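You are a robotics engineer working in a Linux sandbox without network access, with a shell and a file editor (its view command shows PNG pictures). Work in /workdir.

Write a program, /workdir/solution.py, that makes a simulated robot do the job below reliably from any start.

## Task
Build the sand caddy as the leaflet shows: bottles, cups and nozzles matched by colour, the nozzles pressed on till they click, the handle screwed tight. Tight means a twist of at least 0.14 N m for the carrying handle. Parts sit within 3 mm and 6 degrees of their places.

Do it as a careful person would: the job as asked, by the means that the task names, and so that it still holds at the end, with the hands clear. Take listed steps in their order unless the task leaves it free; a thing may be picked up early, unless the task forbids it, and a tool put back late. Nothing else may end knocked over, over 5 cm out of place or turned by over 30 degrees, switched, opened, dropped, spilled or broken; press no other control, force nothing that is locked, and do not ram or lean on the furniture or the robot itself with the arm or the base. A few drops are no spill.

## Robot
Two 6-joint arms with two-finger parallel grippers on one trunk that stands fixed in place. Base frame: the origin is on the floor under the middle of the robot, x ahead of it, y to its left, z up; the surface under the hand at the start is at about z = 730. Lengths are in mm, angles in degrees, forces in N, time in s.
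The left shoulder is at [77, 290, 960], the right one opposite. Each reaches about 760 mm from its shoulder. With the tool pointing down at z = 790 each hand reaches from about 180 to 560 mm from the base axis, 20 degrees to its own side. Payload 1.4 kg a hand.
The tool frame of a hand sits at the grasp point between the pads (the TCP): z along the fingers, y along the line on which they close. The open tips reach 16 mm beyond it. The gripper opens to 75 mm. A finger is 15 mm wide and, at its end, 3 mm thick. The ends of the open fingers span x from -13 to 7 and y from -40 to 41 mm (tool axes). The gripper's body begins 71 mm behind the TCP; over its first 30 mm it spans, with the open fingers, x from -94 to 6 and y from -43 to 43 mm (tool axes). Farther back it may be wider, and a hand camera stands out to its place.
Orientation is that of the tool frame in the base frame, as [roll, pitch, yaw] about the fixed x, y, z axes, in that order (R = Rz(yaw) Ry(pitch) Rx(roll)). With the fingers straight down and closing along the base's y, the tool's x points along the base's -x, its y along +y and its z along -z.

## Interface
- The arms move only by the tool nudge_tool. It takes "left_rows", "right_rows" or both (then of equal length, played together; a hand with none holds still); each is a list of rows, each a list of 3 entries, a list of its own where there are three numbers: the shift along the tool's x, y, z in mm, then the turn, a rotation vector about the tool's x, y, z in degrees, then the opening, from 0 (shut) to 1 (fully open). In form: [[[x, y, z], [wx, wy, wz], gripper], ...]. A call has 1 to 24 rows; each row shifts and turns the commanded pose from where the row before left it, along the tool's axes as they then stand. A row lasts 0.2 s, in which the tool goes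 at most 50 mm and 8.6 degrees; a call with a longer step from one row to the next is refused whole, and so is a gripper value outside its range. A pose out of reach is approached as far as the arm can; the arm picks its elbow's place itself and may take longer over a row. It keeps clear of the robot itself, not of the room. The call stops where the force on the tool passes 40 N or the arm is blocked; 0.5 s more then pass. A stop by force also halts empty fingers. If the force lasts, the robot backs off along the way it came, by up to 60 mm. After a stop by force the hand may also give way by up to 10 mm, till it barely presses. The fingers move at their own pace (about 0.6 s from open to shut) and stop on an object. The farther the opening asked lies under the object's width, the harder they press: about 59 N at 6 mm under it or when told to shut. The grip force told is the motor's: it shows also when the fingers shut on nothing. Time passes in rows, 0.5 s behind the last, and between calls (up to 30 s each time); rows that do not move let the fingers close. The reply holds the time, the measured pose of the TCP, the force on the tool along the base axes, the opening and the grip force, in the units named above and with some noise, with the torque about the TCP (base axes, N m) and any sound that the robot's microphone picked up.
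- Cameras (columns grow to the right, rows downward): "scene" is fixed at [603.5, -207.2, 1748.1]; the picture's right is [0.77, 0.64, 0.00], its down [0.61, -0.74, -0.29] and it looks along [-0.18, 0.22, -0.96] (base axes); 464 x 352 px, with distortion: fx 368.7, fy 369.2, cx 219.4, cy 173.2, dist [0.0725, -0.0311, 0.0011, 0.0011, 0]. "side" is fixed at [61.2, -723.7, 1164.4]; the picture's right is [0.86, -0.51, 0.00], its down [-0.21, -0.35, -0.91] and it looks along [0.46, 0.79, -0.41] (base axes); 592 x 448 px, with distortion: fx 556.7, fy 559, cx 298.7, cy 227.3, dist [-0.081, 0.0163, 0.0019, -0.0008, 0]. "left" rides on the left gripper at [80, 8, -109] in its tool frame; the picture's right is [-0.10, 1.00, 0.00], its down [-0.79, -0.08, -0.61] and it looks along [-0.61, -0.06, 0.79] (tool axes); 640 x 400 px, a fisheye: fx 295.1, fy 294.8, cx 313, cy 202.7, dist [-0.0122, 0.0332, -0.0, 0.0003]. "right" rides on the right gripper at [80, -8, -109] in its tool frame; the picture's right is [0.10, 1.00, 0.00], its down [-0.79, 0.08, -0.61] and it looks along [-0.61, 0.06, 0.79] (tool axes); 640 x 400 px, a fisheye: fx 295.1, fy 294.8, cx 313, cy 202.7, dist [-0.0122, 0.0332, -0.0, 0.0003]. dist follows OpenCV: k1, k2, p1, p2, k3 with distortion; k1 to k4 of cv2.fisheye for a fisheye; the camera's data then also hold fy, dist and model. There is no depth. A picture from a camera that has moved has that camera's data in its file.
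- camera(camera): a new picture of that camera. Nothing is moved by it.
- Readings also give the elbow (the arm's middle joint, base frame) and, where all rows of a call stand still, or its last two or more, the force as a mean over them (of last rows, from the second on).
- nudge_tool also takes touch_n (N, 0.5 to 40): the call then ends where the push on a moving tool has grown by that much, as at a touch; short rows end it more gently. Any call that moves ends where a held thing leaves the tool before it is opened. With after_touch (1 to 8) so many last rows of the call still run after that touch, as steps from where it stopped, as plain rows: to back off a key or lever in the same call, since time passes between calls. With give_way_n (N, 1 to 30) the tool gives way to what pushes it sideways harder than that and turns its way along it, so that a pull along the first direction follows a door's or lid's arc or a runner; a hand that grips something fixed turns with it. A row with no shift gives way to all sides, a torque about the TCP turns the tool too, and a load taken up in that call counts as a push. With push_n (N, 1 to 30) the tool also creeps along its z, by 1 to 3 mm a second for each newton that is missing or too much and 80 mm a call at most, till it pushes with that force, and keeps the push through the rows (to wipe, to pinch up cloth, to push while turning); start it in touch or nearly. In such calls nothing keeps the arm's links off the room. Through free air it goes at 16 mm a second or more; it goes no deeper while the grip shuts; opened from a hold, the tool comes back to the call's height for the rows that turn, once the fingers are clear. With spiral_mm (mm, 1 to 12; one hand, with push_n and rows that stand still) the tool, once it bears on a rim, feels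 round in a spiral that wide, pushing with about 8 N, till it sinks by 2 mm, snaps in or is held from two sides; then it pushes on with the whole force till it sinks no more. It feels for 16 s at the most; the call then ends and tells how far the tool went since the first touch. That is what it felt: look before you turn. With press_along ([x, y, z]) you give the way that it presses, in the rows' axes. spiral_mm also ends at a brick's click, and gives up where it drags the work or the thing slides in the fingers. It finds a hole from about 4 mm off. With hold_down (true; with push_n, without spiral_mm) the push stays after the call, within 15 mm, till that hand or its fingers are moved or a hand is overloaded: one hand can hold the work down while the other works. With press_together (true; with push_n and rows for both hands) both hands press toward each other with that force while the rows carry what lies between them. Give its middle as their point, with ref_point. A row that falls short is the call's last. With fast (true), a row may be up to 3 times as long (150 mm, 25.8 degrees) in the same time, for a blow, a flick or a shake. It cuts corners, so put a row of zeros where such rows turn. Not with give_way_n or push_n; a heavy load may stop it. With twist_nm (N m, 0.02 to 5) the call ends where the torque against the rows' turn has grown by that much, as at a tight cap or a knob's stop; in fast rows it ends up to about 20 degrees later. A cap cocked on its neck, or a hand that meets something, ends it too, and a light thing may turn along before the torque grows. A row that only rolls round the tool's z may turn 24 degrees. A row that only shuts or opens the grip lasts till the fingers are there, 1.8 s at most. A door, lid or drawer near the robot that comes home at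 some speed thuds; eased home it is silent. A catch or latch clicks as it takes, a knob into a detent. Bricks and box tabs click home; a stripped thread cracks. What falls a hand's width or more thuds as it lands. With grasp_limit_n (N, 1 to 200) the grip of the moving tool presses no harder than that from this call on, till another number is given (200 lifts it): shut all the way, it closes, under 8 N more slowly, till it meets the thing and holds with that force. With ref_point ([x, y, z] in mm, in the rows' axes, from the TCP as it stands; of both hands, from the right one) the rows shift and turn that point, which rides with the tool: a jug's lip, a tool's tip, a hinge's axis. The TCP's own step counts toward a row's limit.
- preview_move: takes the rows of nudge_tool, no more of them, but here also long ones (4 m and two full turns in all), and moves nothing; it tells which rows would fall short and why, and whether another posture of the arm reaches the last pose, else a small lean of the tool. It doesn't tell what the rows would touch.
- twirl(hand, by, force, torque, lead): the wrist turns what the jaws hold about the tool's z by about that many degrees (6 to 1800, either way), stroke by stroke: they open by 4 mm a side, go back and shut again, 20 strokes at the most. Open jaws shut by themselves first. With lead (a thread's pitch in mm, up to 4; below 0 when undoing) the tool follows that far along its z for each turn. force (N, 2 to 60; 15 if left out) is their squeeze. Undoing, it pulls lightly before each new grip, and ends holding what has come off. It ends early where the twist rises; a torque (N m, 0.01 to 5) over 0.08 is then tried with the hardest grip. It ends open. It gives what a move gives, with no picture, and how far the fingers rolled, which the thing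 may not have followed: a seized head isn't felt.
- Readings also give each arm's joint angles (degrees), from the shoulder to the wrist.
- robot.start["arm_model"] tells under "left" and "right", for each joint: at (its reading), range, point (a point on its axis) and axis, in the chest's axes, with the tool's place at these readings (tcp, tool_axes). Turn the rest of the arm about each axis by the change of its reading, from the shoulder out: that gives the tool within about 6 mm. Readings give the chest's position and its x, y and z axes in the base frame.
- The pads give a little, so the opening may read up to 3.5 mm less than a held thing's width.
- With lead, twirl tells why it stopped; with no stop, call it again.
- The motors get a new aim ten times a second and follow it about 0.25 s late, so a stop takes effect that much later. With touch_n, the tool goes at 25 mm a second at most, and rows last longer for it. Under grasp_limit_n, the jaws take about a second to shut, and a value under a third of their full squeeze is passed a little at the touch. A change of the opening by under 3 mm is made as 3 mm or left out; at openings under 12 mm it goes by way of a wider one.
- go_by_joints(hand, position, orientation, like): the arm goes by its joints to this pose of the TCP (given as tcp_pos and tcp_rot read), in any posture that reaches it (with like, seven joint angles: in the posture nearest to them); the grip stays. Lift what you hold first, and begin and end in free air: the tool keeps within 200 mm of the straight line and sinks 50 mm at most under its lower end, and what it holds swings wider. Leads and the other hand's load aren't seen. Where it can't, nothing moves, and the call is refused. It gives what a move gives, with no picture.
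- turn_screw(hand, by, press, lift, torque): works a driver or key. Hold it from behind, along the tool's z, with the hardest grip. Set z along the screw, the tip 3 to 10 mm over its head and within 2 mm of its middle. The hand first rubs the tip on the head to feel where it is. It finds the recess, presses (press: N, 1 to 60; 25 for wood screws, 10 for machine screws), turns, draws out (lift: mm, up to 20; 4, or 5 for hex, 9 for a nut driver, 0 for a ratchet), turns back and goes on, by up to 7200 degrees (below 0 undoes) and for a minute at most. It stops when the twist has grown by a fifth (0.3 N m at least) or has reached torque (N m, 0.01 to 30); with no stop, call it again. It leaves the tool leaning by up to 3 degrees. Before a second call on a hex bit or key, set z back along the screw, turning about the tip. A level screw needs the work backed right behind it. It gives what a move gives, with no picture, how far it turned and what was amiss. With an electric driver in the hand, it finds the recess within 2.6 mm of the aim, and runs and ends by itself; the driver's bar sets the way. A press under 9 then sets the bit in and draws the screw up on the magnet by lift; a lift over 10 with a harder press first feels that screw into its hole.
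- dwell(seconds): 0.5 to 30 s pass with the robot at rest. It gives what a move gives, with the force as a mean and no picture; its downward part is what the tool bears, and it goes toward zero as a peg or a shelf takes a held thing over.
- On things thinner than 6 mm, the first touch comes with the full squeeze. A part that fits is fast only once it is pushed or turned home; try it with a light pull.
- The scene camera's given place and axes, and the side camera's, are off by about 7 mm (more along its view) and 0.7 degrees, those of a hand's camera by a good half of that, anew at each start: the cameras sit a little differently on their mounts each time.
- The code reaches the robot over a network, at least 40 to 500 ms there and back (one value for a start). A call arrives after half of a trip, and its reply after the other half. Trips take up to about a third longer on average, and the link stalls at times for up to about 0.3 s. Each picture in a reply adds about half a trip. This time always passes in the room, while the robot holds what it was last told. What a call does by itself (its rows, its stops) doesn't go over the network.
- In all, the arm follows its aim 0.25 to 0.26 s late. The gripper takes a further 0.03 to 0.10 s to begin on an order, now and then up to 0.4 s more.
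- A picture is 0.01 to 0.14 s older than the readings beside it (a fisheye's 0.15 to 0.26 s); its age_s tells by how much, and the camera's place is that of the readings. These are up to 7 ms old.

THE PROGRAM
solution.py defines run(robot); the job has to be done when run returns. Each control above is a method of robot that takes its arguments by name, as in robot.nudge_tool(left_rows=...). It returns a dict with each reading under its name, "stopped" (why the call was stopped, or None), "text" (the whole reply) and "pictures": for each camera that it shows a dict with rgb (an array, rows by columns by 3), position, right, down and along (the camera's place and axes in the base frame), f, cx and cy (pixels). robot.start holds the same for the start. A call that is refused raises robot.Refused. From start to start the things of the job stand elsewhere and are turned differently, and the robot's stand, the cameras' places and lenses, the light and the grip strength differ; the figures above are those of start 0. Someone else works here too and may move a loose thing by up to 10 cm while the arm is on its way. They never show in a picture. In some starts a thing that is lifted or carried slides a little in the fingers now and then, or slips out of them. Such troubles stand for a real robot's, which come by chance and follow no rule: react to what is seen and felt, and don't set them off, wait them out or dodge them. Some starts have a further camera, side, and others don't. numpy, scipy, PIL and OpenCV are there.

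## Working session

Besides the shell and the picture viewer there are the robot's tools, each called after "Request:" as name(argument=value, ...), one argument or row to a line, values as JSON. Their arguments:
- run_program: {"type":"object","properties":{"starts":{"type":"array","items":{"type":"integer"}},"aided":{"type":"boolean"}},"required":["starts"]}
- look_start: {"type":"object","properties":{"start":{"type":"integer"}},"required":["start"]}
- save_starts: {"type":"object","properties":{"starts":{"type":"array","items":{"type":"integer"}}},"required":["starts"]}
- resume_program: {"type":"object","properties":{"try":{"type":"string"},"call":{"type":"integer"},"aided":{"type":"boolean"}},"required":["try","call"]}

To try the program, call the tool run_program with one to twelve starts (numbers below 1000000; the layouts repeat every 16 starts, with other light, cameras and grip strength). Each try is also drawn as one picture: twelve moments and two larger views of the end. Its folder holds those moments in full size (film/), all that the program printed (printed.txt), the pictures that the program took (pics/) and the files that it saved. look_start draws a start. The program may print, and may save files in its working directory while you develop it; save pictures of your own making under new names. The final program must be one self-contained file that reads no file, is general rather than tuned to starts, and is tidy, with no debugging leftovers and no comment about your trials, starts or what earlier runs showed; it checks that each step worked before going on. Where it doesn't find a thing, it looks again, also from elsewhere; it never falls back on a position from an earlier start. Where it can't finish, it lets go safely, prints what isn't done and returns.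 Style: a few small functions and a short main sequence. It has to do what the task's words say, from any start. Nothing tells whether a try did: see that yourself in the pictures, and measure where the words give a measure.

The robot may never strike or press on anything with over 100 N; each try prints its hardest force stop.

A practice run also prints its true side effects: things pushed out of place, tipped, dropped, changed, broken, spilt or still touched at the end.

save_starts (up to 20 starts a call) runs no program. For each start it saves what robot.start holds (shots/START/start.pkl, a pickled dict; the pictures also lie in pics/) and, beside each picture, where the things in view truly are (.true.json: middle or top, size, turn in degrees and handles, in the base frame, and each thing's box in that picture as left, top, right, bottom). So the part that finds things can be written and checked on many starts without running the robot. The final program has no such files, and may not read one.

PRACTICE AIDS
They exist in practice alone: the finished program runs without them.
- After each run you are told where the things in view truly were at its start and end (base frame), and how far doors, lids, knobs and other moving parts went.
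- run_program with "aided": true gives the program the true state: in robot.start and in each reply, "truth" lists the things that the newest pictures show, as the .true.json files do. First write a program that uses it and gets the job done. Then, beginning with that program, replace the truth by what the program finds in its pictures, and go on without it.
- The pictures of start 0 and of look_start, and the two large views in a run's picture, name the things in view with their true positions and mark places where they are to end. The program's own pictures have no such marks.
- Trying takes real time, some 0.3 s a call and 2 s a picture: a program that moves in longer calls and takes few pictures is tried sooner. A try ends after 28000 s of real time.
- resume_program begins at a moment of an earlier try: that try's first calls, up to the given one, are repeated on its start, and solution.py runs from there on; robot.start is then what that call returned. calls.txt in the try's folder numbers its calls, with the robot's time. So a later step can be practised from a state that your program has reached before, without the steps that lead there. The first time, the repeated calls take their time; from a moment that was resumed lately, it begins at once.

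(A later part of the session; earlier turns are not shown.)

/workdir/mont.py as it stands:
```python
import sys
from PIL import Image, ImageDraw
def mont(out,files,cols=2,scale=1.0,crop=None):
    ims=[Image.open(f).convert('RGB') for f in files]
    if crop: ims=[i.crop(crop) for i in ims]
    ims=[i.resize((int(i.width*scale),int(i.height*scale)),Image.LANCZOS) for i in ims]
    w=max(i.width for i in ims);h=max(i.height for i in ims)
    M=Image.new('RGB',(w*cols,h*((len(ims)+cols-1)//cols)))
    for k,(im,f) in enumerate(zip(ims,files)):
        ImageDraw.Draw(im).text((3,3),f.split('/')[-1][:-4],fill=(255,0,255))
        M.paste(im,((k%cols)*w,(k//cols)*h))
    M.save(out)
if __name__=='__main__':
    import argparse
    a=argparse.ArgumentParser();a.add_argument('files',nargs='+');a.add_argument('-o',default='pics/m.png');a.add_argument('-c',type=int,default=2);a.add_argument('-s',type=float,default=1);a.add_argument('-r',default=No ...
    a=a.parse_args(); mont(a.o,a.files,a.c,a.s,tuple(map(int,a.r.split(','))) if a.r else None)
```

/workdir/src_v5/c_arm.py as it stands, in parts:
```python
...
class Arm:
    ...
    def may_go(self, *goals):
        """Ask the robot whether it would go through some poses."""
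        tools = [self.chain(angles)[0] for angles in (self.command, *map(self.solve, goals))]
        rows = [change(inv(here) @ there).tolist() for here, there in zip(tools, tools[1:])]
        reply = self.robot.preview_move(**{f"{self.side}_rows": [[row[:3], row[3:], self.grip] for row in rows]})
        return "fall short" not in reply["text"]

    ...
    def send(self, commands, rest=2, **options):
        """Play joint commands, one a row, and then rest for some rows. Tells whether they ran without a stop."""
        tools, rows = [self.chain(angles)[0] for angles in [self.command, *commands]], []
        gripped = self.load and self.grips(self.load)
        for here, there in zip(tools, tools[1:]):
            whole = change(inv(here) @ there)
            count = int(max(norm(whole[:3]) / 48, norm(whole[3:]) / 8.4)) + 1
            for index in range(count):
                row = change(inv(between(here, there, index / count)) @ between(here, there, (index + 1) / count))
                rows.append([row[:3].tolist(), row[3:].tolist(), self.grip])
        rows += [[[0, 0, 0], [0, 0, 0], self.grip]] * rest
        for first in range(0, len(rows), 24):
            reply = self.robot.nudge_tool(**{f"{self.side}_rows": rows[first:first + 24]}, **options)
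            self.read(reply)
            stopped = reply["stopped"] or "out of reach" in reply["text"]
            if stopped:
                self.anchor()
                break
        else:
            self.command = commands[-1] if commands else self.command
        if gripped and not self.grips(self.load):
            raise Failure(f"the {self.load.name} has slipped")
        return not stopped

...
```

Request:
run_program(
  starts=[106,107,108,109,110,111,112,113,114,115,116,117],
  aided=false,
)

```text
start 106: the program ran to its end; ended at 852 s after 635 calls; force stops 0; side effects: none; picture: runs/046_start106/film.png
truly, at the start (base frame, mm): caddy foot middle [482.0, 63.0, 747.0], turned -88.0 degrees; red sand bottle middle [502.0, 217.0, 772.0], turned -141.0 degrees; yellow sand bottle middle [505.0, 404.0, 772.0], turned -66.0 degrees; green sand bottle middle [505.0, 310.0, 772.0], turned -91.0 degrees; blue sand bottle middle [223.0, 341.0, 768.0], turned 93.0 degrees; purple sand bottle middle [418.0, 266.0, 772.0], turned -66.0 degrees; red nozzle middle [500.0, -277.0, 749.0], turned -94.0 degrees; yellow nozzle middle [408.0, -358.0, 749.0], turned -94.0 degrees; green nozzle middle [420.0, -188.0, 749.0], turned -94.0 degrees; blue nozzle middle [416.0, -272.0, 749.0], turned -94.0 degrees; purple nozzle middle [503.0, -192.0, 749.0], turned -94.0 degrees; carrying handle middle [494.0, -371.0, 812.0], turned -94.0 degrees; nozzle tray middle [460.0, -279.0, 738.0], turned -94.0 degrees; bottle tray middle [463.0, 311.0, 737.0], turned -91.0 degrees
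truly, at the end (base frame, mm): caddy foot middle [314.0, 31.0, 747.0], turned -84.0 degrees; red sand bottle middle [258.0, 26.0, 782.0], turned 176.0 degrees; yellow sand bottle middle [301.0, -24.0, 782.0], turned -131.0 degrees; green sand bottle middle [361.0, 3.0, 782.0], turned -137.0 degrees; blue sand bottle middle [356.0, 67.0, 782.0], turned 42.0 degrees; purple sand bottle middle [291.0, 83.0, 782.0], turned -103.0 degrees; red nozzle middle [258.0, 26.0, 827.0], turned -77.0 degrees; yellow nozzle middle [301.0, -24.0, 827.0], turned -34.0 degrees; green nozzle middle [361.0, 3.0, 827.0], turned -65.0 degrees; blue nozzle middle [356.0, 67.0, 827.0], turned -67.0 degrees; purple nozzle middle [291.0, 83.0, 827.0], turned -47.0 degrees; carrying handle middle [314.0, 31.0, 829.0], turned -30.0 degrees; nozzle tray middle [460.0, -279.0, 738.0], turned -94.0 degrees; bottle tray middle [463.0, 311.0, 737.0], turned -91.0 degrees; batik mat middle [681.0, -292.0, 754.0], its own corners [[761.0, -251.0, 731.0], [679.0, -390.0, 733.0], [738.0, -340.0, 754.0], [622.0, -224.0, 731.0]], 22% lying open
The sand caddy is built.

start 107: the program ran to its end; ended at 859 s after 556 calls; force stops 0; side effects: none; picture: runs/046_start107/film.png
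truly, at the start (base frame, mm): caddy foot middle [492.0, 79.0, 747.0], turned 44.0 degrees; red sand bottle middle [548.0, 270.0, 772.0], turned -136.0 degrees; yellow sand bottle middle [535.0, 458.0, 772.0], turned -61.0 degrees; green sand bottle middle [543.0, 364.0, 772.0], turned -86.0 degrees; blue sand bottle middle [353.0, 439.0, 768.0], turned 173.0 degrees; purple sand bottle middle [461.0, 312.0, 772.0], turned -61.0 degrees; red nozzle middle [554.0, -197.0, 749.0], turned -87.0 degrees; yellow nozzle middle [473.0, -288.0, 749.0], turned -87.0 degrees; green nozzle middle [464.0, -118.0, 749.0], turned -87.0 degrees; blue nozzle middle [470.0, -202.0, 749.0], turned -87.0 degrees; purple nozzle middle [547.0, -112.0, 749.0], turned -87.0 degrees; carrying handle middle [559.0, -292.0, 812.0], turned -87.0 degrees; nozzle tray middle [514.0, -204.0, 738.0], turned -87.0 degrees; bottle tray middle [501.0, 361.0, 737.0], turned -86.0 degrees; batik mat middle [731.0, -242.0, 754.0], its own corners [[811.0, -201.0, 731.0], [729.0, -340.0, 733.0], [788.0, -290.0, 754.0], [672.0, -174.0, 731.0]], 22% lying open
truly, at the end (base frame, mm): caddy foot middle [322.0, 40.0, 747.0], turned 47.0 degrees; red sand bottle middle [362.0, 2.0, 782.0], turned -138.0 degrees; yellow sand bottle middle [371.0, 67.0, 782.0], turned -116.0 degrees; green sand bottle middle [311.0, 96.0, 782.0], turned -153.0 degrees; blue sand bottle middle [266.0, 48.0, 782.0], turned 96.0 degrees; purple sand bottle middle [298.0, -10.0, 782.0], turned -116.0 degrees; red nozzle middle [362.0, 2.0, 827.0], turned -93.0 degrees; yellow nozzle middle [371.0, 67.0, 827.0], turned -38.0 degrees; green nozzle middle [311.0, 96.0, 827.0], turned -53.0 degrees; blue nozzle middle [266.0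, 48.0, 827.0], turned -61.0 degrees; purple nozzle middle [298.0, -10.0, 828.0], turned -56.0 degrees; carrying handle middle [322.0, 40.0, 829.0], turned -35.0 degrees; bottle tray middle [501.0, 361.0, 737.0], turned -86.0 degrees; nozzle tray middle [514.0, -204.0, 738.0], turned -87.0 degrees
The sand caddy is built.

start 108: the program ran to its end; ended at 797 s after 554 calls; force stops 0; side effects: none; picture: runs/046_start108/film.png
truly, at the start (base frame, mm): caddy foot middle [465.0, 28.0, 747.0], turned -9.0 degrees; red sand bottle middle [503.0, 234.0, 772.0], turned -141.0 degrees; yellow sand bottle middle [507.0, 422.0, 772.0], turned -66.0 degrees; green sand bottle middle [507.0, 328.0, 772.0], turned -91.0 degrees; blue sand bottle middle [418.0, 366.0, 772.0], turned -143.0 degrees; purple sand bottle middle [420.0, 283.0, 772.0], turned -66.0 degrees; red nozzle middle [495.0, -277.0, 749.0], turned -92.0 degrees; yellow nozzle middle [406.0, -361.0, 749.0], turned -92.0 degrees; green nozzle middle [413.0, -191.0, 749.0], turned -92.0 degrees; blue nozzle middle [411.0, -275.0, 749.0], turned -92.0 degrees; purple nozzle middle [496.0, -192.0, 749.0], turned -92.0 degrees; carrying handle middle [492.0, -372.0, 812.0], turned -92.0 degrees; nozzle tray middle [455.0, -281.0, 738.0], turned -92.0 degrees; bottle tray middle [465.0, 329.0, 737.0], turned -91.0 degrees; caddy leaflet middle [680.0, 50.0, 863.0], turned -89.0 degrees
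truly, at the end (base frame, mm): caddy foot middle [318.0, 20.0, 747.0], turned -7.0 degrees; red sand bottle middle [311.0, -37.0, 782.0], turned 174.0 degrees; yellow sand bottle middle [369.0, -5.0, 782.0], turned -125.0 degrees; green sand bottle middle [356.0, 60.0, 782.0], turned -132.0 degrees; blue sand bottle middle [291.0, 69.0, 782.0], turned 163.0 degrees; purple sand bottle middle [262.0, 9.0, 782.0], turned -117.0 degrees; red nozzle middle [311.0, -37.0, 827.0], turned -87.0 degrees; yellow nozzle middle [369.0, -5.0, 827.0], turned -37.0 degrees; green nozzle middle [356.0, 60.0, 827.0], turned -57.0 degrees; blue nozzle middle [291.0, 69.0, 827.0], turned -57.0 degrees; purple nozzle middle [262.0, 9.0, 827.0], turned -47.0 degrees; carrying handle middle [318.0, 20.0, 829.0], turned -30.0 degrees; nozzle tray middle [455.0, -281.0, 738.0], turned -92.0 degrees; bottle tray middle [465.0, 329.0, 737.0], turned -91.0 degrees; batik mat middle [681.0, -292.0, 754.0], its own corners [[761.0, -251.0, 731.0], [679.0, -390.0, 733.0], [738.0, -340.0, 754.0], [622.0, -224.0, 731.0]], 22% lying open
The sand caddy is built.

start 109: the program ran to its end; ended at 913 s after 622 calls; force stops 0; side effects: none; picture: runs/046_start109/film.png
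truly, at the start (base frame, mm): caddy foot middle [446.0, -69.0, 747.0], turned 55.0 degrees; red sand bottle middle [501.0, 116.0, 772.0], turned -140.0 degrees; yellow sand bottle middle [500.0, 304.0, 772.0], turned -65.0 degrees; green sand bottle middle [503.0, 210.0, 772.0], turned -90.0 degrees; blue sand bottle middle [352.0, 256.0, 768.0], turned 27.0 degrees; purple sand bottle middle [417.0, 164.0, 772.0], turned -65.0 degrees; red nozzle middle [487.0, -366.0, 749.0], turned -88.0 degrees; yellow nozzle middle [404.0, -455.0, 749.0], turned -88.0 degrees; green nozzle middle [399.0, -286.0, 749.0], turned -88.0 degrees; blue nozzle middle [403.0, -369.0, 749.0], turned -88.0 degrees; purple nozzle middle [482.0, -281.0, 749.0], turned -88.0 degrees; carrying handle middle [490.0, -461.0, 812.0], turned -88.0 degrees; bottle tray middle [461.0, 210.0, 737.0], turned -90.0 degrees; nozzle tray middle [447.0, -372.0, 738.0], turned -88.0 degrees; teal t-shirt middle [701.0, 295.0, 762.0], its own corners (two of the hem, then the upper outer ends) [[622.0, 290.0, 731.0], [694.0, 299.0, 731.0], [750.0, 197.0, 731.0], [646.0, 372.0, 731.0]], the middle of its top edge [785.0, 273.0, 735.0], 20% lying open
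truly, at the end (base frame, mm): caddy foot middle [317.0, -34.0, 747.0], turned 56.0 degrees; red sand bottle middle [362.0, -66.0, 782.0], turned 145.0 degrees; yellow sand bottle middle [361.0, 0.0, 782.0], turned -110.0 degrees; green sand bottle middle [299.0, 19.0, 782.0], turned -128.0 degrees; blue sand bottle middle [260.0, -36.0, 782.0], turned -25.0 degrees; purple sand bottle middle [300.0, -87.0, 782.0], turned -103.0 degrees; red nozzle middle [362.0, -66.0, 827.0], turned -103.0 degrees; yellow nozzle middle [361.0, 0.0, 828.0], turned -38.0 degrees; green nozzle middle [299.0, 19.0, 827.0], turned -36.0 degrees; blue nozzle middle [260.0, -36.0, 827.0], turned -3.0 degrees; purple nozzle middle [300.0, -87.0, 827.0], turned -48.0 degrees; carrying handle middle [317.0, -34.0, 829.0], turned -22.0 degrees; nozzle tray middle [447.0, -372.0, 738.0], turned -88.0 degrees; bottle tray middle [461.0, 210.0, 737.0], turned -90.0 degrees; batik mat middle [680.0, -392.0, 754.0], its own corners [[761.0, -351.0, 731.0], [679.0, -490.0, 733.0], [738.0, -440.0, 754.0], [622.0, -324.0, 731.0]], 22% lying open
Trying again: the red bottle has slipped
The sand caddy is built.

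start 110: the program ran to its end; ended at 897 s after 653 calls; force stops 0; side effects: none; picture: runs/046_start110/film.png
truly, at the start (base frame, mm): caddy foot middle [449.0, -41.0, 747.0], turned 151.0 degrees; red sand bottle middle [503.0, 157.0, 772.0], turned -140.0 degrees; yellow sand bottle middle [505.0, 345.0, 772.0], turned -65.0 degrees; green sand bottle middle [506.0, 251.0, 772.0], turned -90.0 degrees; blue sand bottle middle [227.0, 301.0, 768.0], turned -118.0 degrees; purple sand bottle middle [420.0, 206.0, 772.0], turned -65.0 degrees; red nozzle middle [489.0, -320.0, 749.0], turned -88.0 degrees; yellow nozzle middle [406.0, -410.0, 749.0], turned -88.0 degrees; green nozzle middle [401.0, -240.0, 749.0], turned -88.0 degrees; blue nozzle middle [405.0, -324.0, 749.0], turned -88.0 degrees; purple nozzle middle [483.0, -235.0, 749.0], turned -88.0 degrees; carrying handle middle [492.0, -415.0, 812.0], turned -88.0 degrees; nozzle tray middle [449.0, -327.0, 738.0], turned -88.0 degrees; bottle tray middle [464.0, 252.0, 737.0], turned -90.0 degrees; caddy leaflet middle [695.0, -20.0, 863.0], turned -88.0 degrees; batik mat middle [680.0, -342.0, 754.0], its own corners [[761.0, -301.0, 731.0], [679.0, -440.0, 733.0], [738.0, -390.0, 754.0], [622.0, -274.0, 731.0]], 22% lying open
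truly, at the end (base frame, mm): caddy foot middle [319.0, -28.0, 747.0], turned 157.0 degrees; red sand bottle middle [341.0, 23.0, 782.0], turned -167.0 degrees; yellow sand bottle middle [276.0, 8.0, 782.0], turned -164.0 degrees; green sand bottle middle [270.0, -57.0, 782.0], turned 176.0 degrees; blue sand bottle middle [330.0, -83.0, 782.0], turned 84.0 degrees; purple sand bottle middle [374.0, -34.0, 782.0], turned -98.0 degrees; red nozzle middle [341.0, 23.0, 827.0], turned -75.0 degrees; yellow nozzle middle [276.0, 8.0, 827.0], turned -14.0 degrees; green nozzle middle [270.0, -57.0, 827.0], turned -48.0 degrees; blue nozzle middle [330.0, -83.0, 827.0], turned -23.0 degrees; purple nozzle middle [374.0, -34.0, 827.0], turned -56.0 degrees; carrying handle middle [319.0, -28.0, 829.0], turned -25.0 degrees; nozzle tray middle [449.0, -327.0, 738.0], turned -88.0 degrees; bottle tray middle [464.0, 252.0, 737.0], turned -90.0 degrees; batik mat middle [680.0, -342.0, 754.0], its own corners [[761.0, -301.0, 731.0], [679.0, -440.0, 733.0], [738.0, -390.0, 754.0], [622.0, -274.0, 731.0]], 22% lying open
The sand caddy is built.

start 111: the program ran to its end; ended at 943 s after 555 calls; force stops 0; side effects: none; picture: runs/046_start111/film.png
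truly, at the start (base frame, mm): caddy foot middle [458.0, 30.0, 747.0], turned -95.0 degrees; red sand bottle middle [503.0, 227.0, 772.0], turned -140.0 degrees; yellow sand bottle middle [503.0, 415.0, 772.0], turned -65.0 degrees; green sand bottle middle [505.0, 321.0, 772.0], turned -90.0 degrees; blue sand bottle middle [285.0, 365.0, 768.0], turned 141.0 degrees; purple sand bottle middle [419.0, 275.0, 772.0], turned -65.0 degrees; red nozzle middle [483.0, -258.0, 749.0], turned -98.0 degrees; yellow nozzle middle [385.0, -332.0, 749.0], turned -98.0 degrees; green nozzle middle [410.0, -164.0, 749.0], turned -98.0 degrees; blue nozzle middle [399.0, -247.0, 749.0], turned -98.0 degrees; purple nozzle middle [492.0, -173.0, 749.0], turned -98.0 degrees; carrying handle middle [469.0, -352.0, 812.0], turned -98.0 degrees; nozzle tray middle [442.0, -257.0, 738.0], turned -98.0 degrees; bottle tray middle [463.0, 321.0, 737.0], turned -90.0 degrees; caddy leaflet middle [731.0, 48.0, 863.0], turned -100.0 degrees; batik mat middle [681.0, -292.0, 754.0], its own corners [[761.0, -251.0, 731.0], [679.0, -390.0, 733.0], [738.0, -340.0, 754.0], [622.0, -224.0, 731.0]], 22% lying open
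truly, at the end (base frame, mm): caddy foot middle [317.0, 19.0, 747.0], turned -94.0 degrees; red sand bottle middle [260.0, 23.0, 782.0], turned 154.0 degrees; yellow sand bottle middle [295.0, -33.0, 782.0], turned -136.0 degrees; green sand bottle middle [359.0, -17.0, 782.0], turned -141.0 degrees; blue sand bottle middle [365.0, 50.0, 782.0], turned 65.0 degrees; purple sand bottle middle [303.0, 73.0, 782.0], turned -105.0 degrees; red nozzle middle [260.0, 23.0, 827.0], turned -86.0 degrees; yellow nozzle middle [295.0, -33.0, 827.0], turned -44.0 degrees; green nozzle middle [359.0, -17.0, 827.0], turned -76.0 degrees; blue nozzle middle [365.0, 50.0, 827.0], turned -57.0 degrees; purple nozzle middle [303.0, 73.0, 827.0], turned -57.0 degrees; carrying handle middle [317.0, 19.0, 829.0], turned -41.0 degrees; bottle tray middle [463.0, 321.0, 737.0], turned -90.0 degrees; nozzle tray middle [442.0, -257.0, 738.0], turned -98.0 degrees; teal t-shirt middle [701.0, 395.0, 762.0], its own corners (two of the hem, then the upper outer ends) [[622.0, 390.0, 731.0], [694.0, 399.0, 731.0], [750.0, 297.0, 731.0], [646.0, 472.0, 731.0]], the middle of its top edge [785.0, 373.0, 735.0], 20% lying open
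The sand caddy is built.

start 112: the program ran to its end; ended at 1068 s after 607 calls; force stops 0; side effects: none; picture: runs/046_start112/film.png
truly, at the start (base frame, mm): caddy foot middle [512.0, 38.0, 747.0], turned 28.0 degrees; red sand bottle middle [553.0, 227.0, 772.0], turned -140.0 degrees; yellow sand bottle middle [553.0, 415.0, 772.0], turned -65.0 degrees; green sand bottle middle [555.0, 321.0, 772.0], turned -90.0 degrees; blue sand bottle middle [295.0, 350.0, 768.0], turned 129.0 degrees; purple sand bottle middle [469.0, 275.0, 772.0], turned -65.0 degrees; red nozzle middle [532.0, -252.0, 749.0], turned -94.0 degrees; yellow nozzle middle [440.0, -332.0, 749.0], turned -94.0 degrees; green nozzle middle [454.0, -163.0, 749.0], turned -94.0 degrees; blue nozzle middle [448.0, -247.0, 749.0], turned -94.0 degrees; purple nozzle middle [536.0, -167.0, 749.0], turned -94.0 degrees; carrying handle middle [525.0, -347.0, 812.0], turned -94.0 degrees; bottle tray middle [513.0, 321.0, 737.0], turned -90.0 degrees; nozzle tray middle [492.0, -254.0, 738.0], turned -94.0 degrees
truly, at the end (base frame, mm): caddy foot middle [321.0, 22.0, 747.0], turned 27.0 degrees; red sand bottle middle [345.0, -28.0, 782.0], turned -140.0 degrees; yellow sand bottle middle [375.0, 30.0, 782.0], turned -118.0 degrees; green sand bottle middle [331.0, 77.0, 782.0], turned -112.0 degrees; blue sand bottle middle [271.0, 47.0, 782.0], turned 28.0 degrees; purple sand bottle middle [280.0, -18.0, 782.0], turned -116.0 degrees; red nozzle middle [345.0, -28.0, 827.0], turned -95.0 degrees; yellow nozzle middle [375.0, 30.0, 827.0], turned -41.0 degrees; green nozzle middle [331.0, 77.0, 827.0], turned -58.0 degrees; blue nozzle middle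 [271.0, 47.0, 828.0], turned -42.0 degrees; purple nozzle middle [280.0, -18.0, 827.0], turned -56.0 degrees; carrying handle middle [321.0, 22.0, 829.0], turned -36.0 degrees; nozzle tray middle [492.0, -254.0, 738.0], turned -94.0 degrees; bottle tray middle [513.0, 321.0, 737.0], turned -90.0 degrees
The sand caddy is built.

start 113: the program ran to its end; ended at 977 s after 724 calls; force stops 0; side effects: none; picture: runs/046_start113/film.png
truly, at the start (base frame, mm): caddy foot middle [526.0, -56.0, 747.0], turned 85.0 degrees; red sand bottle middle [562.0, 167.0, 772.0], turned -137.0 degrees; yellow sand bottle middle [551.0, 354.0, 772.0], turned -62.0 degrees; green sand bottle middle [558.0, 261.0, 772.0], turned -87.0 degrees; blue sand bottle middle [453.0, 319.0, 772.0], turned 74.0 degrees; purple sand bottle middle [475.0, 210.0, 772.0], turned -62.0 degrees; red nozzle middle [553.0, -314.0, 749.0], turned -90.0 degrees; yellow nozzle middle [467.0, -401.0, 749.0], turned -90.0 degrees; green nozzle middle [468.0, -231.0, 749.0], turned -90.0 degrees; blue nozzle middle [469.0, -315.0, 749.0], turned -90.0 degrees; purple nozzle middle [551.0, -229.0, 749.0], turned -90.0 degrees; carrying handle middle [553.0, -409.0, 812.0], turned -90.0 degrees; bottle tray middle [516.0, 258.0, 737.0], turned -87.0 degrees; nozzle tray middle [513.0, -319.0, 738.0], turned -90.0 degrees
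truly, at the end (base frame, mm): caddy foot middle [317.0, -27.0, 747.0], turned 83.0 degrees; red sand bottle middle [371.0, -33.0, 782.0], turned -168.0 degrees; yellow sand bottle middle [339.0, 24.0, 782.0], turned -93.0 degrees; green sand bottle middle [275.0, 10.0, 782.0], turned -175.0 degrees; blue sand bottle middle [269.0, -54.0, 782.0], turned -27.0 degrees; purple sand bottle middle [327.0, -83.0, 782.0], turned -104.0 degrees; red nozzle middle [371.0, -33.0, 827.0], turned -87.0 degrees; yellow nozzle middle [339.0, 24.0, 828.0], turned -27.0 degrees; green nozzle middle [275.0, 10.0, 827.0], turned -46.0 degrees; blue nozzle middle [269.0, -54.0, 827.0], turned -19.0 degrees; purple nozzle middle [327.0, -83.0, 827.0], turned -61.0 degrees; carrying handle middle [317.0, -27.0, 829.0], turned -32.0 degrees; bottle tray middle [433.0, 242.0, 737.0], turned -111.0 degrees; nozzle tray middle [513.0, -319.0, 738.0], turned -90.0 degrees
Trying again: the red bottle has slipped
The sand caddy is built.

start 114: the program ran to its end; ended at 809 s after 572 calls; force stops 0; side effects: none; picture: runs/046_start114/film.png
truly, at the start (base frame, mm): caddy foot middle [474.0, 110.0, 747.0], turned -103.0 degrees; red sand bottle middle [499.0, 322.0, 772.0], turned -139.0 degrees; yellow sand bottle middle [495.0, 510.0, 772.0], turned -64.0 degrees; green sand bottle middle [499.0, 416.0, 772.0], turned -89.0 degrees; blue sand bottle middle [438.0, 436.0, 772.0], turned -85.0 degrees; purple sand bottle middle [414.0, 369.0, 772.0], turned -64.0 degrees; red nozzle middle [501.0, -143.0, 749.0], turned -91.0 degrees; yellow nozzle middle [414.0, -229.0, 749.0], turned -91.0 degrees; green nozzle middle [417.0, -59.0, 749.0],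 turned -91.0 degrees; blue nozzle middle [417.0, -143.0, 749.0], turned -91.0 degrees; purple nozzle middle [500.0, -58.0, 749.0], turned -91.0 degrees; carrying handle middle [500.0, -238.0, 812.0], turned -91.0 degrees; bottle tray middle [457.0, 416.0, 737.0], turned -89.0 degrees; nozzle tray middle [461.0, -148.0, 738.0], turned -91.0 degrees; caddy leaflet middle [711.0, 130.0, 863.0], turned -91.0 degrees
truly, at the end (base frame, mm): caddy foot middle [320.0, 57.0, 747.0], turned -103.0 degrees; red sand bottle middle [266.0, 70.0, 782.0], turned 169.0 degrees; yellow sand bottle middle [292.0, 10.0, 782.0], turned -162.0 degrees; green sand bottle middle [356.0, 15.0, 782.0], turned -169.0 degrees; blue sand bottle middle [371.0, 79.0, 782.0], turned -121.0 degrees; purple sand bottle middle [315.0, 114.0, 782.0], turned -111.0 degrees; red nozzle middle [266.0, 70.0, 828.0], turned -66.0 degrees; yellow nozzle middle [292.0, 10.0, 827.0], turned -44.0 degrees; green nozzle middle [356.0, 15.0, 827.0], turned -34.0 degrees; blue nozzle middle [371.0, 79.0, 827.0], turned -59.0 degrees; purple nozzle middle [315.0, 114.0, 827.0], turned -58.0 degrees; carrying handle middle [320.0, 57.0, 829.0], turned -41.0 degrees; bottle tray middle [457.0, 416.0, 737.0], turned -89.0 degrees; nozzle tray middle [456.0, -155.0, 738.0], turned -88.0 degrees
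The sand caddy is built.

start 115: the program ran to its end; ended at 921 s after 697 calls; force stops 0; side effects: none; picture: runs/046_start115/film.png
truly, at the start (base frame, mm): caddy foot middle [491.0, 37.0, 747.0], turned -93.0 degrees; red sand bottle middle [557.0, 235.0, 772.0], turned -139.0 degrees; yellow sand bottle middle [554.0, 423.0, 772.0], turned -64.0 degrees; green sand bottle middle [558.0, 329.0, 772.0], turned -89.0 degrees; blue sand bottle middle [333.0, 336.0, 768.0], turned 150.0 degrees; purple sand bottle middle [472.0, 282.0, 772.0], turned -64.0 degrees; red nozzle middle [544.0, -227.0, 749.0], turned -92.0 degrees; yellow nozzle middle [455.0, -312.0, 749.0], turned -92.0 degrees; green nozzle middle [461.0, -142.0, 749.0], turned -92.0 degrees; blue nozzle middle [460.0, -226.0, 749.0], turned -92.0 degrees; purple nozzle middle [544.0, -142.0, 749.0], turned -92.0 degrees; carrying handle middle [541.0, -322.0, 812.0], turned -92.0 degrees; bottle tray middle [516.0, 329.0, 737.0], turned -89.0 degrees; nozzle tray middle [504.0, -231.0, 738.0], turned -92.0 degrees
truly, at the end (base frame, mm): caddy foot middle [314.0, 17.0, 747.0], turned -88.0 degrees; red sand bottle middle [257.0, 15.0, 782.0], turned 151.0 degrees; yellow sand bottle middle [297.0, -37.0, 782.0], turned -134.0 degrees; green sand bottle middle [361.0, -14.0, 782.0], turned -140.0 degrees; blue sand bottle middle [357.0, 52.0, 782.0], turned 100.0 degrees; purple sand bottle middle [293.0, 70.0, 782.0], turned -107.0 degrees; red nozzle middle [257.0, 15.0, 828.0], turned -83.0 degrees; yellow nozzle middle [297.0, -37.0, 827.0], turned -43.0 degrees; green nozzle middle [361.0, -14.0, 827.0], turned -70.0 degrees; blue nozzle middle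 [357.0, 52.0, 827.0], turned -73.0 degrees; purple nozzle middle [293.0, 70.0, 827.0], turned -52.0 degrees; carrying handle middle [314.0, 17.0, 829.0], turned -36.0 degrees; bottle tray middle [516.0, 329.0, 737.0], turned -89.0 degrees; nozzle tray middle [504.0, -231.0, 738.0], turned -92.0 degrees
The sand caddy is built.

start 116: the program ran to its end; ended at 113 s after 88 calls; force stops 0; side effects: caddy foot is still touched; picture: runs/046_start116/film.png
truly, at the start (base frame, mm): caddy foot middle [492.0, 107.0, 747.0], turned -105.0 degrees; red sand bottle middle [542.0, 311.0, 772.0], turned -142.0 degrees; yellow sand bottle middle [550.0, 498.0, 772.0], turned -67.0 degrees; green sand bottle middle [548.0, 404.0, 772.0], turned -92.0 degrees; blue sand bottle middle [449.0, 445.0, 772.0], turned 112.0 degrees; purple sand bottle middle [460.0, 362.0, 772.0], turned -67.0 degrees; red nozzle middle [554.0, -173.0, 749.0], turned -91.0 degrees; yellow nozzle middle [467.0, -259.0, 749.0], turned -91.0 degrees; green nozzle middle [471.0, -89.0, 749.0], turned -91.0 degrees; blue nozzle middle [470.0, -173.0, 749.0], turned -91.0 degrees; purple nozzle middle [554.0, -88.0, 749.0], turned -91.0 degrees; carrying handle middle [552.0, -268.0, 812.0], turned -91.0 degrees; bottle tray middle [506.0, 406.0, 737.0], turned -92.0 degrees; nozzle tray middle [514.0, -178.0, 738.0], turned -91.0 degrees
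truly, at the end (base frame, mm): caddy foot middle [287.0, 333.0, 920.0], turned -72.0 degrees; red sand bottle middle [542.0, 311.0, 772.0], turned -142.0 degrees; yellow sand bottle middle [550.0, 498.0, 772.0], turned -67.0 degrees; green sand bottle middle [548.0, 404.0, 772.0], turned -92.0 degrees; blue sand bottle middle [449.0, 445.0, 772.0], turned 112.0 degrees; purple sand bottle middle [460.0, 362.0, 772.0], turned -67.0 degrees; red nozzle middle [554.0, -173.0, 749.0], turned -91.0 degrees; yellow nozzle middle [467.0, -259.0, 749.0], turned -91.0 degrees; green nozzle middle [471.0, -89.0, 749.0], turned -91.0 degrees; blue nozzle middle [470.0, -173.0, 749.0], turned -91.0 degrees; purple nozzle middle [554.0, -88.0, 749.0], turned -91.0 degrees; carrying handle middle [552.0, -268.0, 812.0], turned -91.0 degrees; bottle tray middle [506.0, 406.0, 737.0], turned -92.0 degrees; nozzle tray middle [514.0, -178.0, 738.0], turned -91.0 degrees
Stopped: the foot is nowhere to be seen. Not put on: purple bottle, blue bottle, green bottle, yellow bottle, red bottle, purple nozzle, blue nozzle, green nozzle, yellow nozzle, red nozzle, handle.

start 117: the program ran to its end; ended at 834 s after 534 calls; force stops 0; side effects: none; picture: runs/046_start117/film.png
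truly, at the start (base frame, mm): caddy foot middle [443.0, -34.0, 747.0], turned -80.0 degrees; red sand bottle middle [507.0, 167.0, 772.0], turned -139.0 degrees; yellow sand bottle middle [505.0, 355.0, 772.0], turned -64.0 degrees; green sand bottle middle [508.0, 261.0, 772.0], turned -89.0 degrees; blue sand bottle middle [339.0, 346.0, 768.0], turned 129.0 degrees; purple sand bottle middle [423.0, 214.0, 772.0], turned -64.0 degrees; red nozzle middle [505.0, -325.0, 749.0], turned -93.0 degrees; yellow nozzle middle [414.0, -407.0, 749.0], turned -93.0 degrees; green nozzle middle [425.0, -237.0, 749.0], turned -93.0 degrees; blue nozzle middle [421.0, -321.0, 749.0], turned -93.0 degrees; purple nozzle middle [508.0, -240.0, 749.0], turned -93.0 degrees; carrying handle middle [500.0, -420.0, 812.0], turned -93.0 degrees; bottle tray middle [466.0, 261.0, 737.0], turned -89.0 degrees; nozzle tray middle [465.0, -328.0, 738.0], turned -93.0 degrees; teal t-shirt middle [701.0, 345.0, 762.0], its own corners (two of the hem, then the upper outer ends) [[622.0, 340.0, 731.0], [694.0, 349.0, 731.0], [750.0, 247.0, 731.0], [646.0, 422.0, 731.0]], the middle of its top edge [785.0, 323.0, 735.0], 20% lying open
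truly, at the end (base frame, mm): caddy foot middle [319.0, -20.0, 747.0], turned -84.0 degrees; red sand bottle middle [262.0, -26.0, 782.0], turned 161.0 degrees; yellow sand bottle middle [308.0, -75.0, 782.0], turned -127.0 degrees; green sand bottle middle [366.0, -47.0, 782.0], turned -132.0 degrees; blue sand bottle middle [359.0, 18.0, 782.0], turned 77.0 degrees; purple sand bottle middle [295.0, 32.0, 782.0], turned -99.0 degrees; red nozzle middle [262.0, -26.0, 827.0], turned -74.0 degrees; yellow nozzle middle [308.0, -75.0, 827.0], turned -32.0 degrees; green nozzle middle [366.0, -47.0, 827.0], turned -62.0 degrees; blue nozzle middle [359.0, 18.0, 827.0], turned -61.0 degrees; purple nozzle middle [295.0, 32.0, 827.0], turned -45.0 degrees; carrying handle middle [319.0, -20.0, 829.0], turned -28.0 degrees; nozzle tray middle [465.0, -328.0, 738.0], turned -93.0 degrees; bottle tray middle [466.0, 261.0, 737.0], turned -89.0 degrees; batik mat middle [680.0, -342.0, 754.0], its own corners [[761.0, -301.0, 731.0], [679.0, -440.0, 733.0], [738.0, -390.0, 754.0], [622.0, -274.0, 731.0]], 22% lying open
The sand caddy is built.
```

View /workdir/runs/046_start116/film.png

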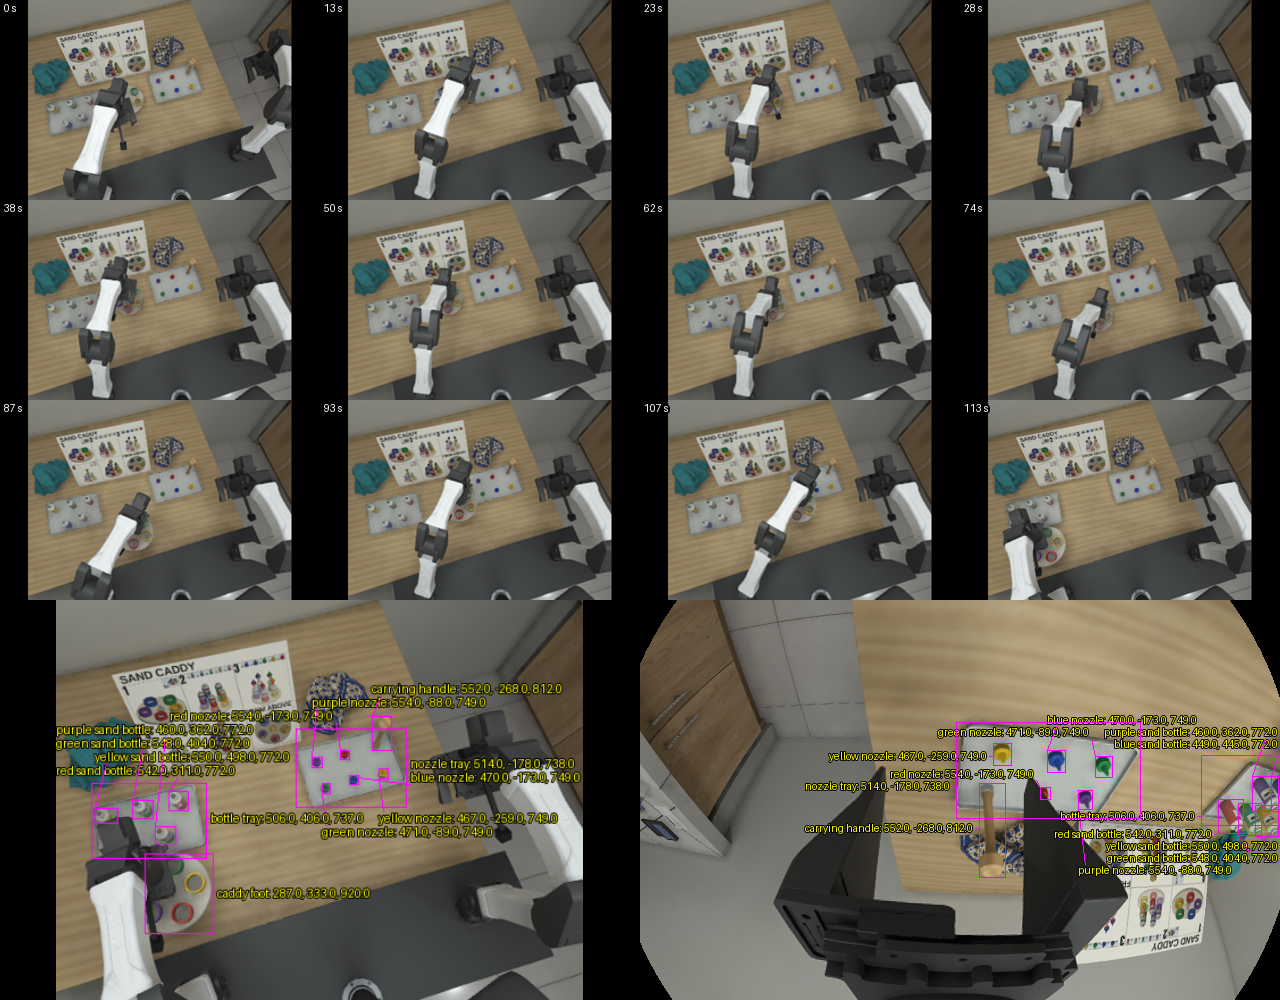

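View /workdir/runs/046_start113/film.png

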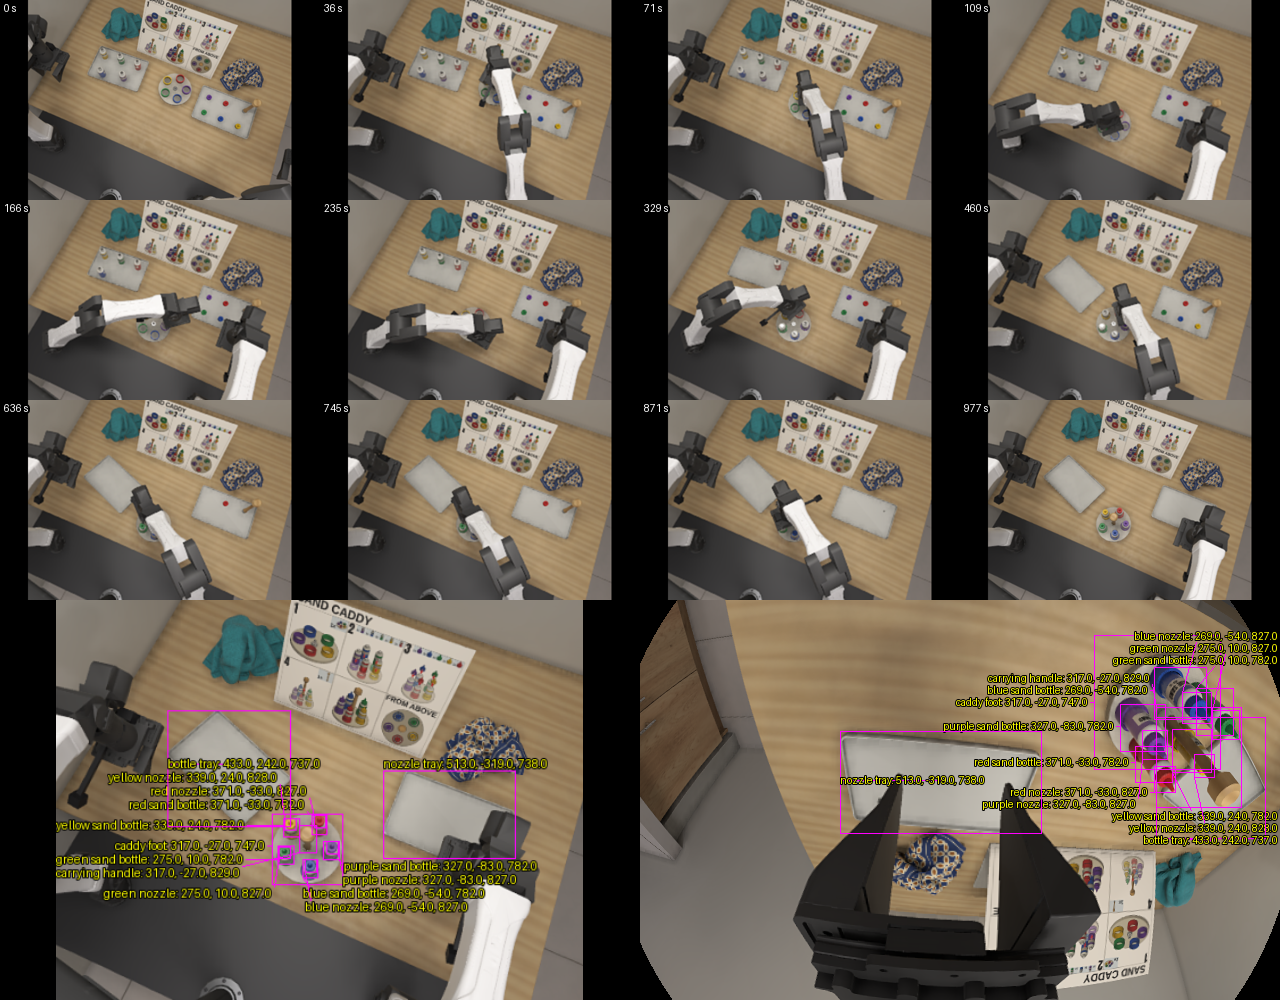

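```bash
cd /workdir; ls runs/046_start116 runs/046_start116/pics | head -40; cat runs/046_start116/calls.txt | tr '\n' ';' | sed 's/nudge_tool/n/g; s/preview_move/p/g; s/ s / /g' | cut -c1-1500
```

```text
runs/046_start116:
calls.txt
film
film.png
pics
printed.txt
solution.py

runs/046_start116/pics:
000_left.json
000_left.png
000_right.json
000_right.png
000_scene.json
000_scene.png
000_side.json
000_side.png
009_left.json
009_left.png
012_left.json
012_left.png
017_left.json
017_left.png
021_left.json
021_left.png
025_left.json
025_left.png
029_left.json
029_left.png
033_left.json
033_left.png
090_left.json
090_left.png
094_left.json
094_left.png
098_left.json
098_left.png
101_left.json
101_left.png
105_left.json
1 0.9 go_by_joints;2 4.1 n;3 5.1 go_by_joints;4 8.3 n;5 12.5 n;6 13.4 n;7 13.7 camera;8 16.4 n;9 17.3 n;10 17.7 camera;11 21.8 n;12 22.7 n;13 23.0 camera;14 27.1 n;15 28.0 n;16 28.2 camera;17 32.2 n;18 33.1 n;19 33.4 camera;20 37.2 n;21 38.3 n;22 38.6 camera;23 39.0 p;24 42.0 n;25 42.9 n;26 43.1 camera;27 44.4 n;28 45.5 n;29 46.7 n;30 47.8 n;31 49.7 n;32 51.0 n;33 51.3 p;34 52.7 n;35 53.0 p;36 54.3 n;37 54.6 p;38 55.9 n;39 56.1 p;40 57.5 n;41 57.7 p;42 59.0 n;43 59.2 p;44 60.6 n;45 60.8 p;46 62.2 n;47 62.4 p;48 63.7 n;49 63.9 p;50 65.3 n;51 65.5 p;52 66.9 n;53 67.1 p;54 68.5 n;55 68.8 p;56 70.1 n;57 70.3 p;58 71.6 n;59 72.0 p;60 73.3 n;61 73.6 p;62 74.9 n;63 75.1 p;64 76.5 n;65 76.7 p;66 78.0 n;67 78.3 p;68 79.7 n;69 79.9 p;70 81.2 n;71 82.2 go_by_joints;72 83.8 n;73 86.8 n;74 87.7 n;75 87.9 camera;76 91.6 n;77 92.5 n;78 92.8 camera;79 96.9 n;80 97.9 n;81 98.1 camera;82 101.4 n;83 102.4 n;84 102.6 camera;85 106.5 n;86 107.4 n;87 107.7 camera;88 113.2 n;
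```

```bash
cd /workdir && awk '$2>318 && $2<450' runs/046_start113/calls.txt | tr '\n' ';' | sed 's/nudge_tool/n/g; s/preview_move/p/g; s/ s / /g' | cut -c1-1800; echo; ls runs/046_start113/pics | grep png | tr '\n' ' '
cat > probe.py <<'EOF'
def run(robot):
    print({k:v for k,v in robot.start.items() if k.startswith('left_')})
    r=robot.camera(camera='left')
    r=robot.dwell(seconds=0.5); print(r['text'][:900])
    for t in robot.start.get('truth',[]):
        if 'foot' in t['name']: print(t)
EOF
echo "import sys; sys.path.insert(0,'/workdir'); from probe import run" > solution.py
```

```text
245 318.9 n;246 320.1 n;247 321.1 n;248 322.1 n;249 323.1 n;250 324.3 n;251 325.7 n;252 327.5 n;253 328.7 n;254 330.1 n;255 330.9 n;256 331.0 camera;257 331.7 p;258 335.4 n;259 336.2 n;260 336.2 camera;261 338.6 n;262 339.8 n;263 341.0 n;264 341.7 n;265 342.5 go_by_joints;266 348.0 n;267 348.8 n;268 352.9 n;269 353.7 n;270 353.8 camera;271 355.5 p;272 360.8 n;273 361.6 n;274 361.7 camera;275 364.9 n;276 365.9 n;277 366.9 n;278 368.0 n;279 369.2 n;280 370.4 n;281 371.5 p;282 376.9 n;283 378.1 n;284 380.6 n;285 381.8 n;286 383.2 n;287 383.8 p;288 388.5 n;289 389.3 n;290 389.4 camera;291 393.8 n;292 394.8 n;293 395.8 n;294 396.8 n;295 398.6 n;296 399.8 n;297 399.9 p;298 404.6 n;299 405.4 n;300 405.5 camera;301 407.5 n;302 408.3 n;303 408.4 camera;304 410.0 n;305 411.0 n;306 412.0 n;307 413.0 n;308 414.0 n;309 415.2 n;310 416.6 n;311 417.9 n;312 418.9 n;313 419.9 n;314 420.9 n;315 421.9 n;316 423.5 n;317 424.9 n;318 426.5 n;319 427.7 n;320 429.1 n;321 429.9 n;322 430.0 camera;323 430.6 p;324 436.1 n;325 442.1 n;326 442.9 n;327 443.0 camera;328 445.1 n;329 446.1 n;330 447.1 n;331 448.1 n;332 449.3 n;

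000_left.png 000_right.png 000_scene.png 000_side.png 009_left.png 015_right.png 018_right.png 022_right.png 026_right.png 029_right.png 034_right.png 101_right.png 107_left.png 110_left.png 114_left.png 117_left.png 121_left.png 126_right.png 129_right.png 134_left.png 138_left.png 142_left.png 153_left.png 156_left.png 176_left.png 181_left.png 194_left.png 197_left.png 218_left.png 223_left.png 234_left.png 238_left.png 256_left.png 262_left.png 269_left.png 272_left.png 292_left.png 296_left.png 307_left.png 311_left.png 329_left.png 339_left.png 342_left.png 362_left.png 368_right.png 378_right.png 381_right.png 401_right.png 406_right.png 417_right.png 420_right.png 437_right.png 441_right.png 453_right.png 456_right.png 483_right.png 487_right.png 497_right.png 500_right.png 548_right.png 551_right.png 591_right.png 594_right.png 638_right.png 642_right.png 653_right.png 656_right.png 677_right.png 681_right.png 691_right.png 694_right.png 778_right.png 
```

Request:
resume_program(
  try="046_start116",
  call=71,
  aided=true,
)

```text
start 116: the program ran to its end; ended at 84 s after 2 calls; force stops 0; side effects: caddy foot is still touched; picture: runs/047_start116/film.png
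truly, at the start (base frame, mm): caddy foot middle [492.0, 107.0, 747.0], turned -105.0 degrees; red sand bottle middle [542.0, 311.0, 772.0], turned -142.0 degrees; yellow sand bottle middle [550.0, 498.0, 772.0], turned -67.0 degrees; green sand bottle middle [548.0, 404.0, 772.0], turned -92.0 degrees; blue sand bottle middle [449.0, 445.0, 772.0], turned 112.0 degrees; purple sand bottle middle [460.0, 362.0, 772.0], turned -67.0 degrees; red nozzle middle [554.0, -173.0, 749.0], turned -91.0 degrees; yellow nozzle middle [467.0, -259.0, 749.0], turned -91.0 degrees; green nozzle middle [471.0, -89.0, 749.0], turned -91.0 degrees; blue nozzle middle [470.0, -173.0, 749.0], turned -91.0 degrees; purple nozzle middle [554.0, -88.0, 749.0], turned -91.0 degrees; carrying handle middle [552.0, -268.0, 812.0], turned -91.0 degrees; bottle tray middle [506.0, 406.0, 737.0], turned -92.0 degrees; nozzle tray middle [514.0, -178.0, 738.0], turned -91.0 degrees
truly, at the end (base frame, mm): caddy foot middle [356.0, 63.0, 747.0], turned -100.0 degrees; red sand bottle middle [542.0, 311.0, 772.0], turned -142.0 degrees; yellow sand bottle middle [550.0, 498.0, 772.0], turned -67.0 degrees; green sand bottle middle [548.0, 404.0, 772.0], turned -92.0 degrees; blue sand bottle middle [449.0, 445.0, 772.0], turned 112.0 degrees; purple sand bottle middle [460.0, 362.0, 772.0], turned -67.0 degrees; red nozzle middle [554.0, -173.0, 749.0], turned -91.0 degrees; yellow nozzle middle [467.0, -259.0, 749.0], turned -91.0 degrees; green nozzle middle [471.0, -89.0, 749.0], turned -91.0 degrees; blue nozzle middle [470.0, -173.0, 749.0], turned -91.0 degrees; purple nozzle middle [554.0, -88.0, 749.0], turned -91.0 degrees; carrying handle middle [552.0, -268.0, 812.0], turned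 -91.0 degrees; nozzle tray middle [514.0, -178.0, 738.0], turned -91.0 degrees; bottle tray middle [506.0, 406.0, 737.0], turned -92.0 degrees; caddy leaflet middle [737.0, 138.0, 863.0], turned -93.0 degrees
{'left_tcp_pos': [342.5, 59.3, 769.3], 'left_tcp_rot': [-179.0, 17.6, 155.7], 'left_wrist_force': [0.0, 2.5, -0.4], 'left_torque': [-0.26, 0.01, 0.05], 'left_opening': 7.4, 'left_grasp_force': 52.2, 'left_joint angles': [40.4, 31.4, 0.0, 115.9, 15.5, 93.8, 15.3], 'left_elbow': [179.9, 198.0, 1184.8]}
t: 83.8
left_tcp_pos: [342.4, 59.2, 769.4]
left_tcp_rot: [-178.9, 17.6, 155.7]
left_wrist_force: [0.7, 1.1, -0.7]
left_mean force: [-0.14, 1.54, -0.57]
left_torque: [-0.23, 0.06, -0.02]
left_opening: 7.4
left_grasp_force: 52.1
left_joint angles: [40.4, 31.4, 0.0, 115.9, 15.5, 93.7, 15.4]
left_elbow: [179.9, 198.0, 1184.8]
right_tcp_pos: [298.1, -327.5, 970.0]
right_tcp_rot: [179.8, 10.1, -179.6]
right_wrist_force: [-0.1, -0.6, 0.2]
right_mean force: [0.34, -0.28, -0.03]
right_torque: [0.01, 0.01, 0.03]
right_opening: 75.1
right_grasp_force: 0.3
right_joint angles: [-6.3, -6.8, 0.0, 112.3, 64.4, 88.6, -6.6]
right_elbow: [49.0, -299.0, 1222.0]
chest position: [-0.1, 0.0, 960.0]
chest axes: [[1.0, 0.0, 0.0], [0.0, 1.0, 0.0], [0.0, 0.0, 1.0]]
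{'name': 'caddy foot', 'centre': [356.0, 63.0, 747.0], 'size': [170.0, 170.0, 34.0], 'yaw': -100.0, 'tilt': 0, 'foot_top_z': [730.0, 764.0]}
```

```bash
cd /workdir && python3 mont.py runs/046_start113/pics/296_left.png runs/046_start113/pics/307_left.png runs/046_start113/pics/311_left.png runs/046_start113/pics/329_left.png -c 2 -s 1
```

```text
(no output)
```

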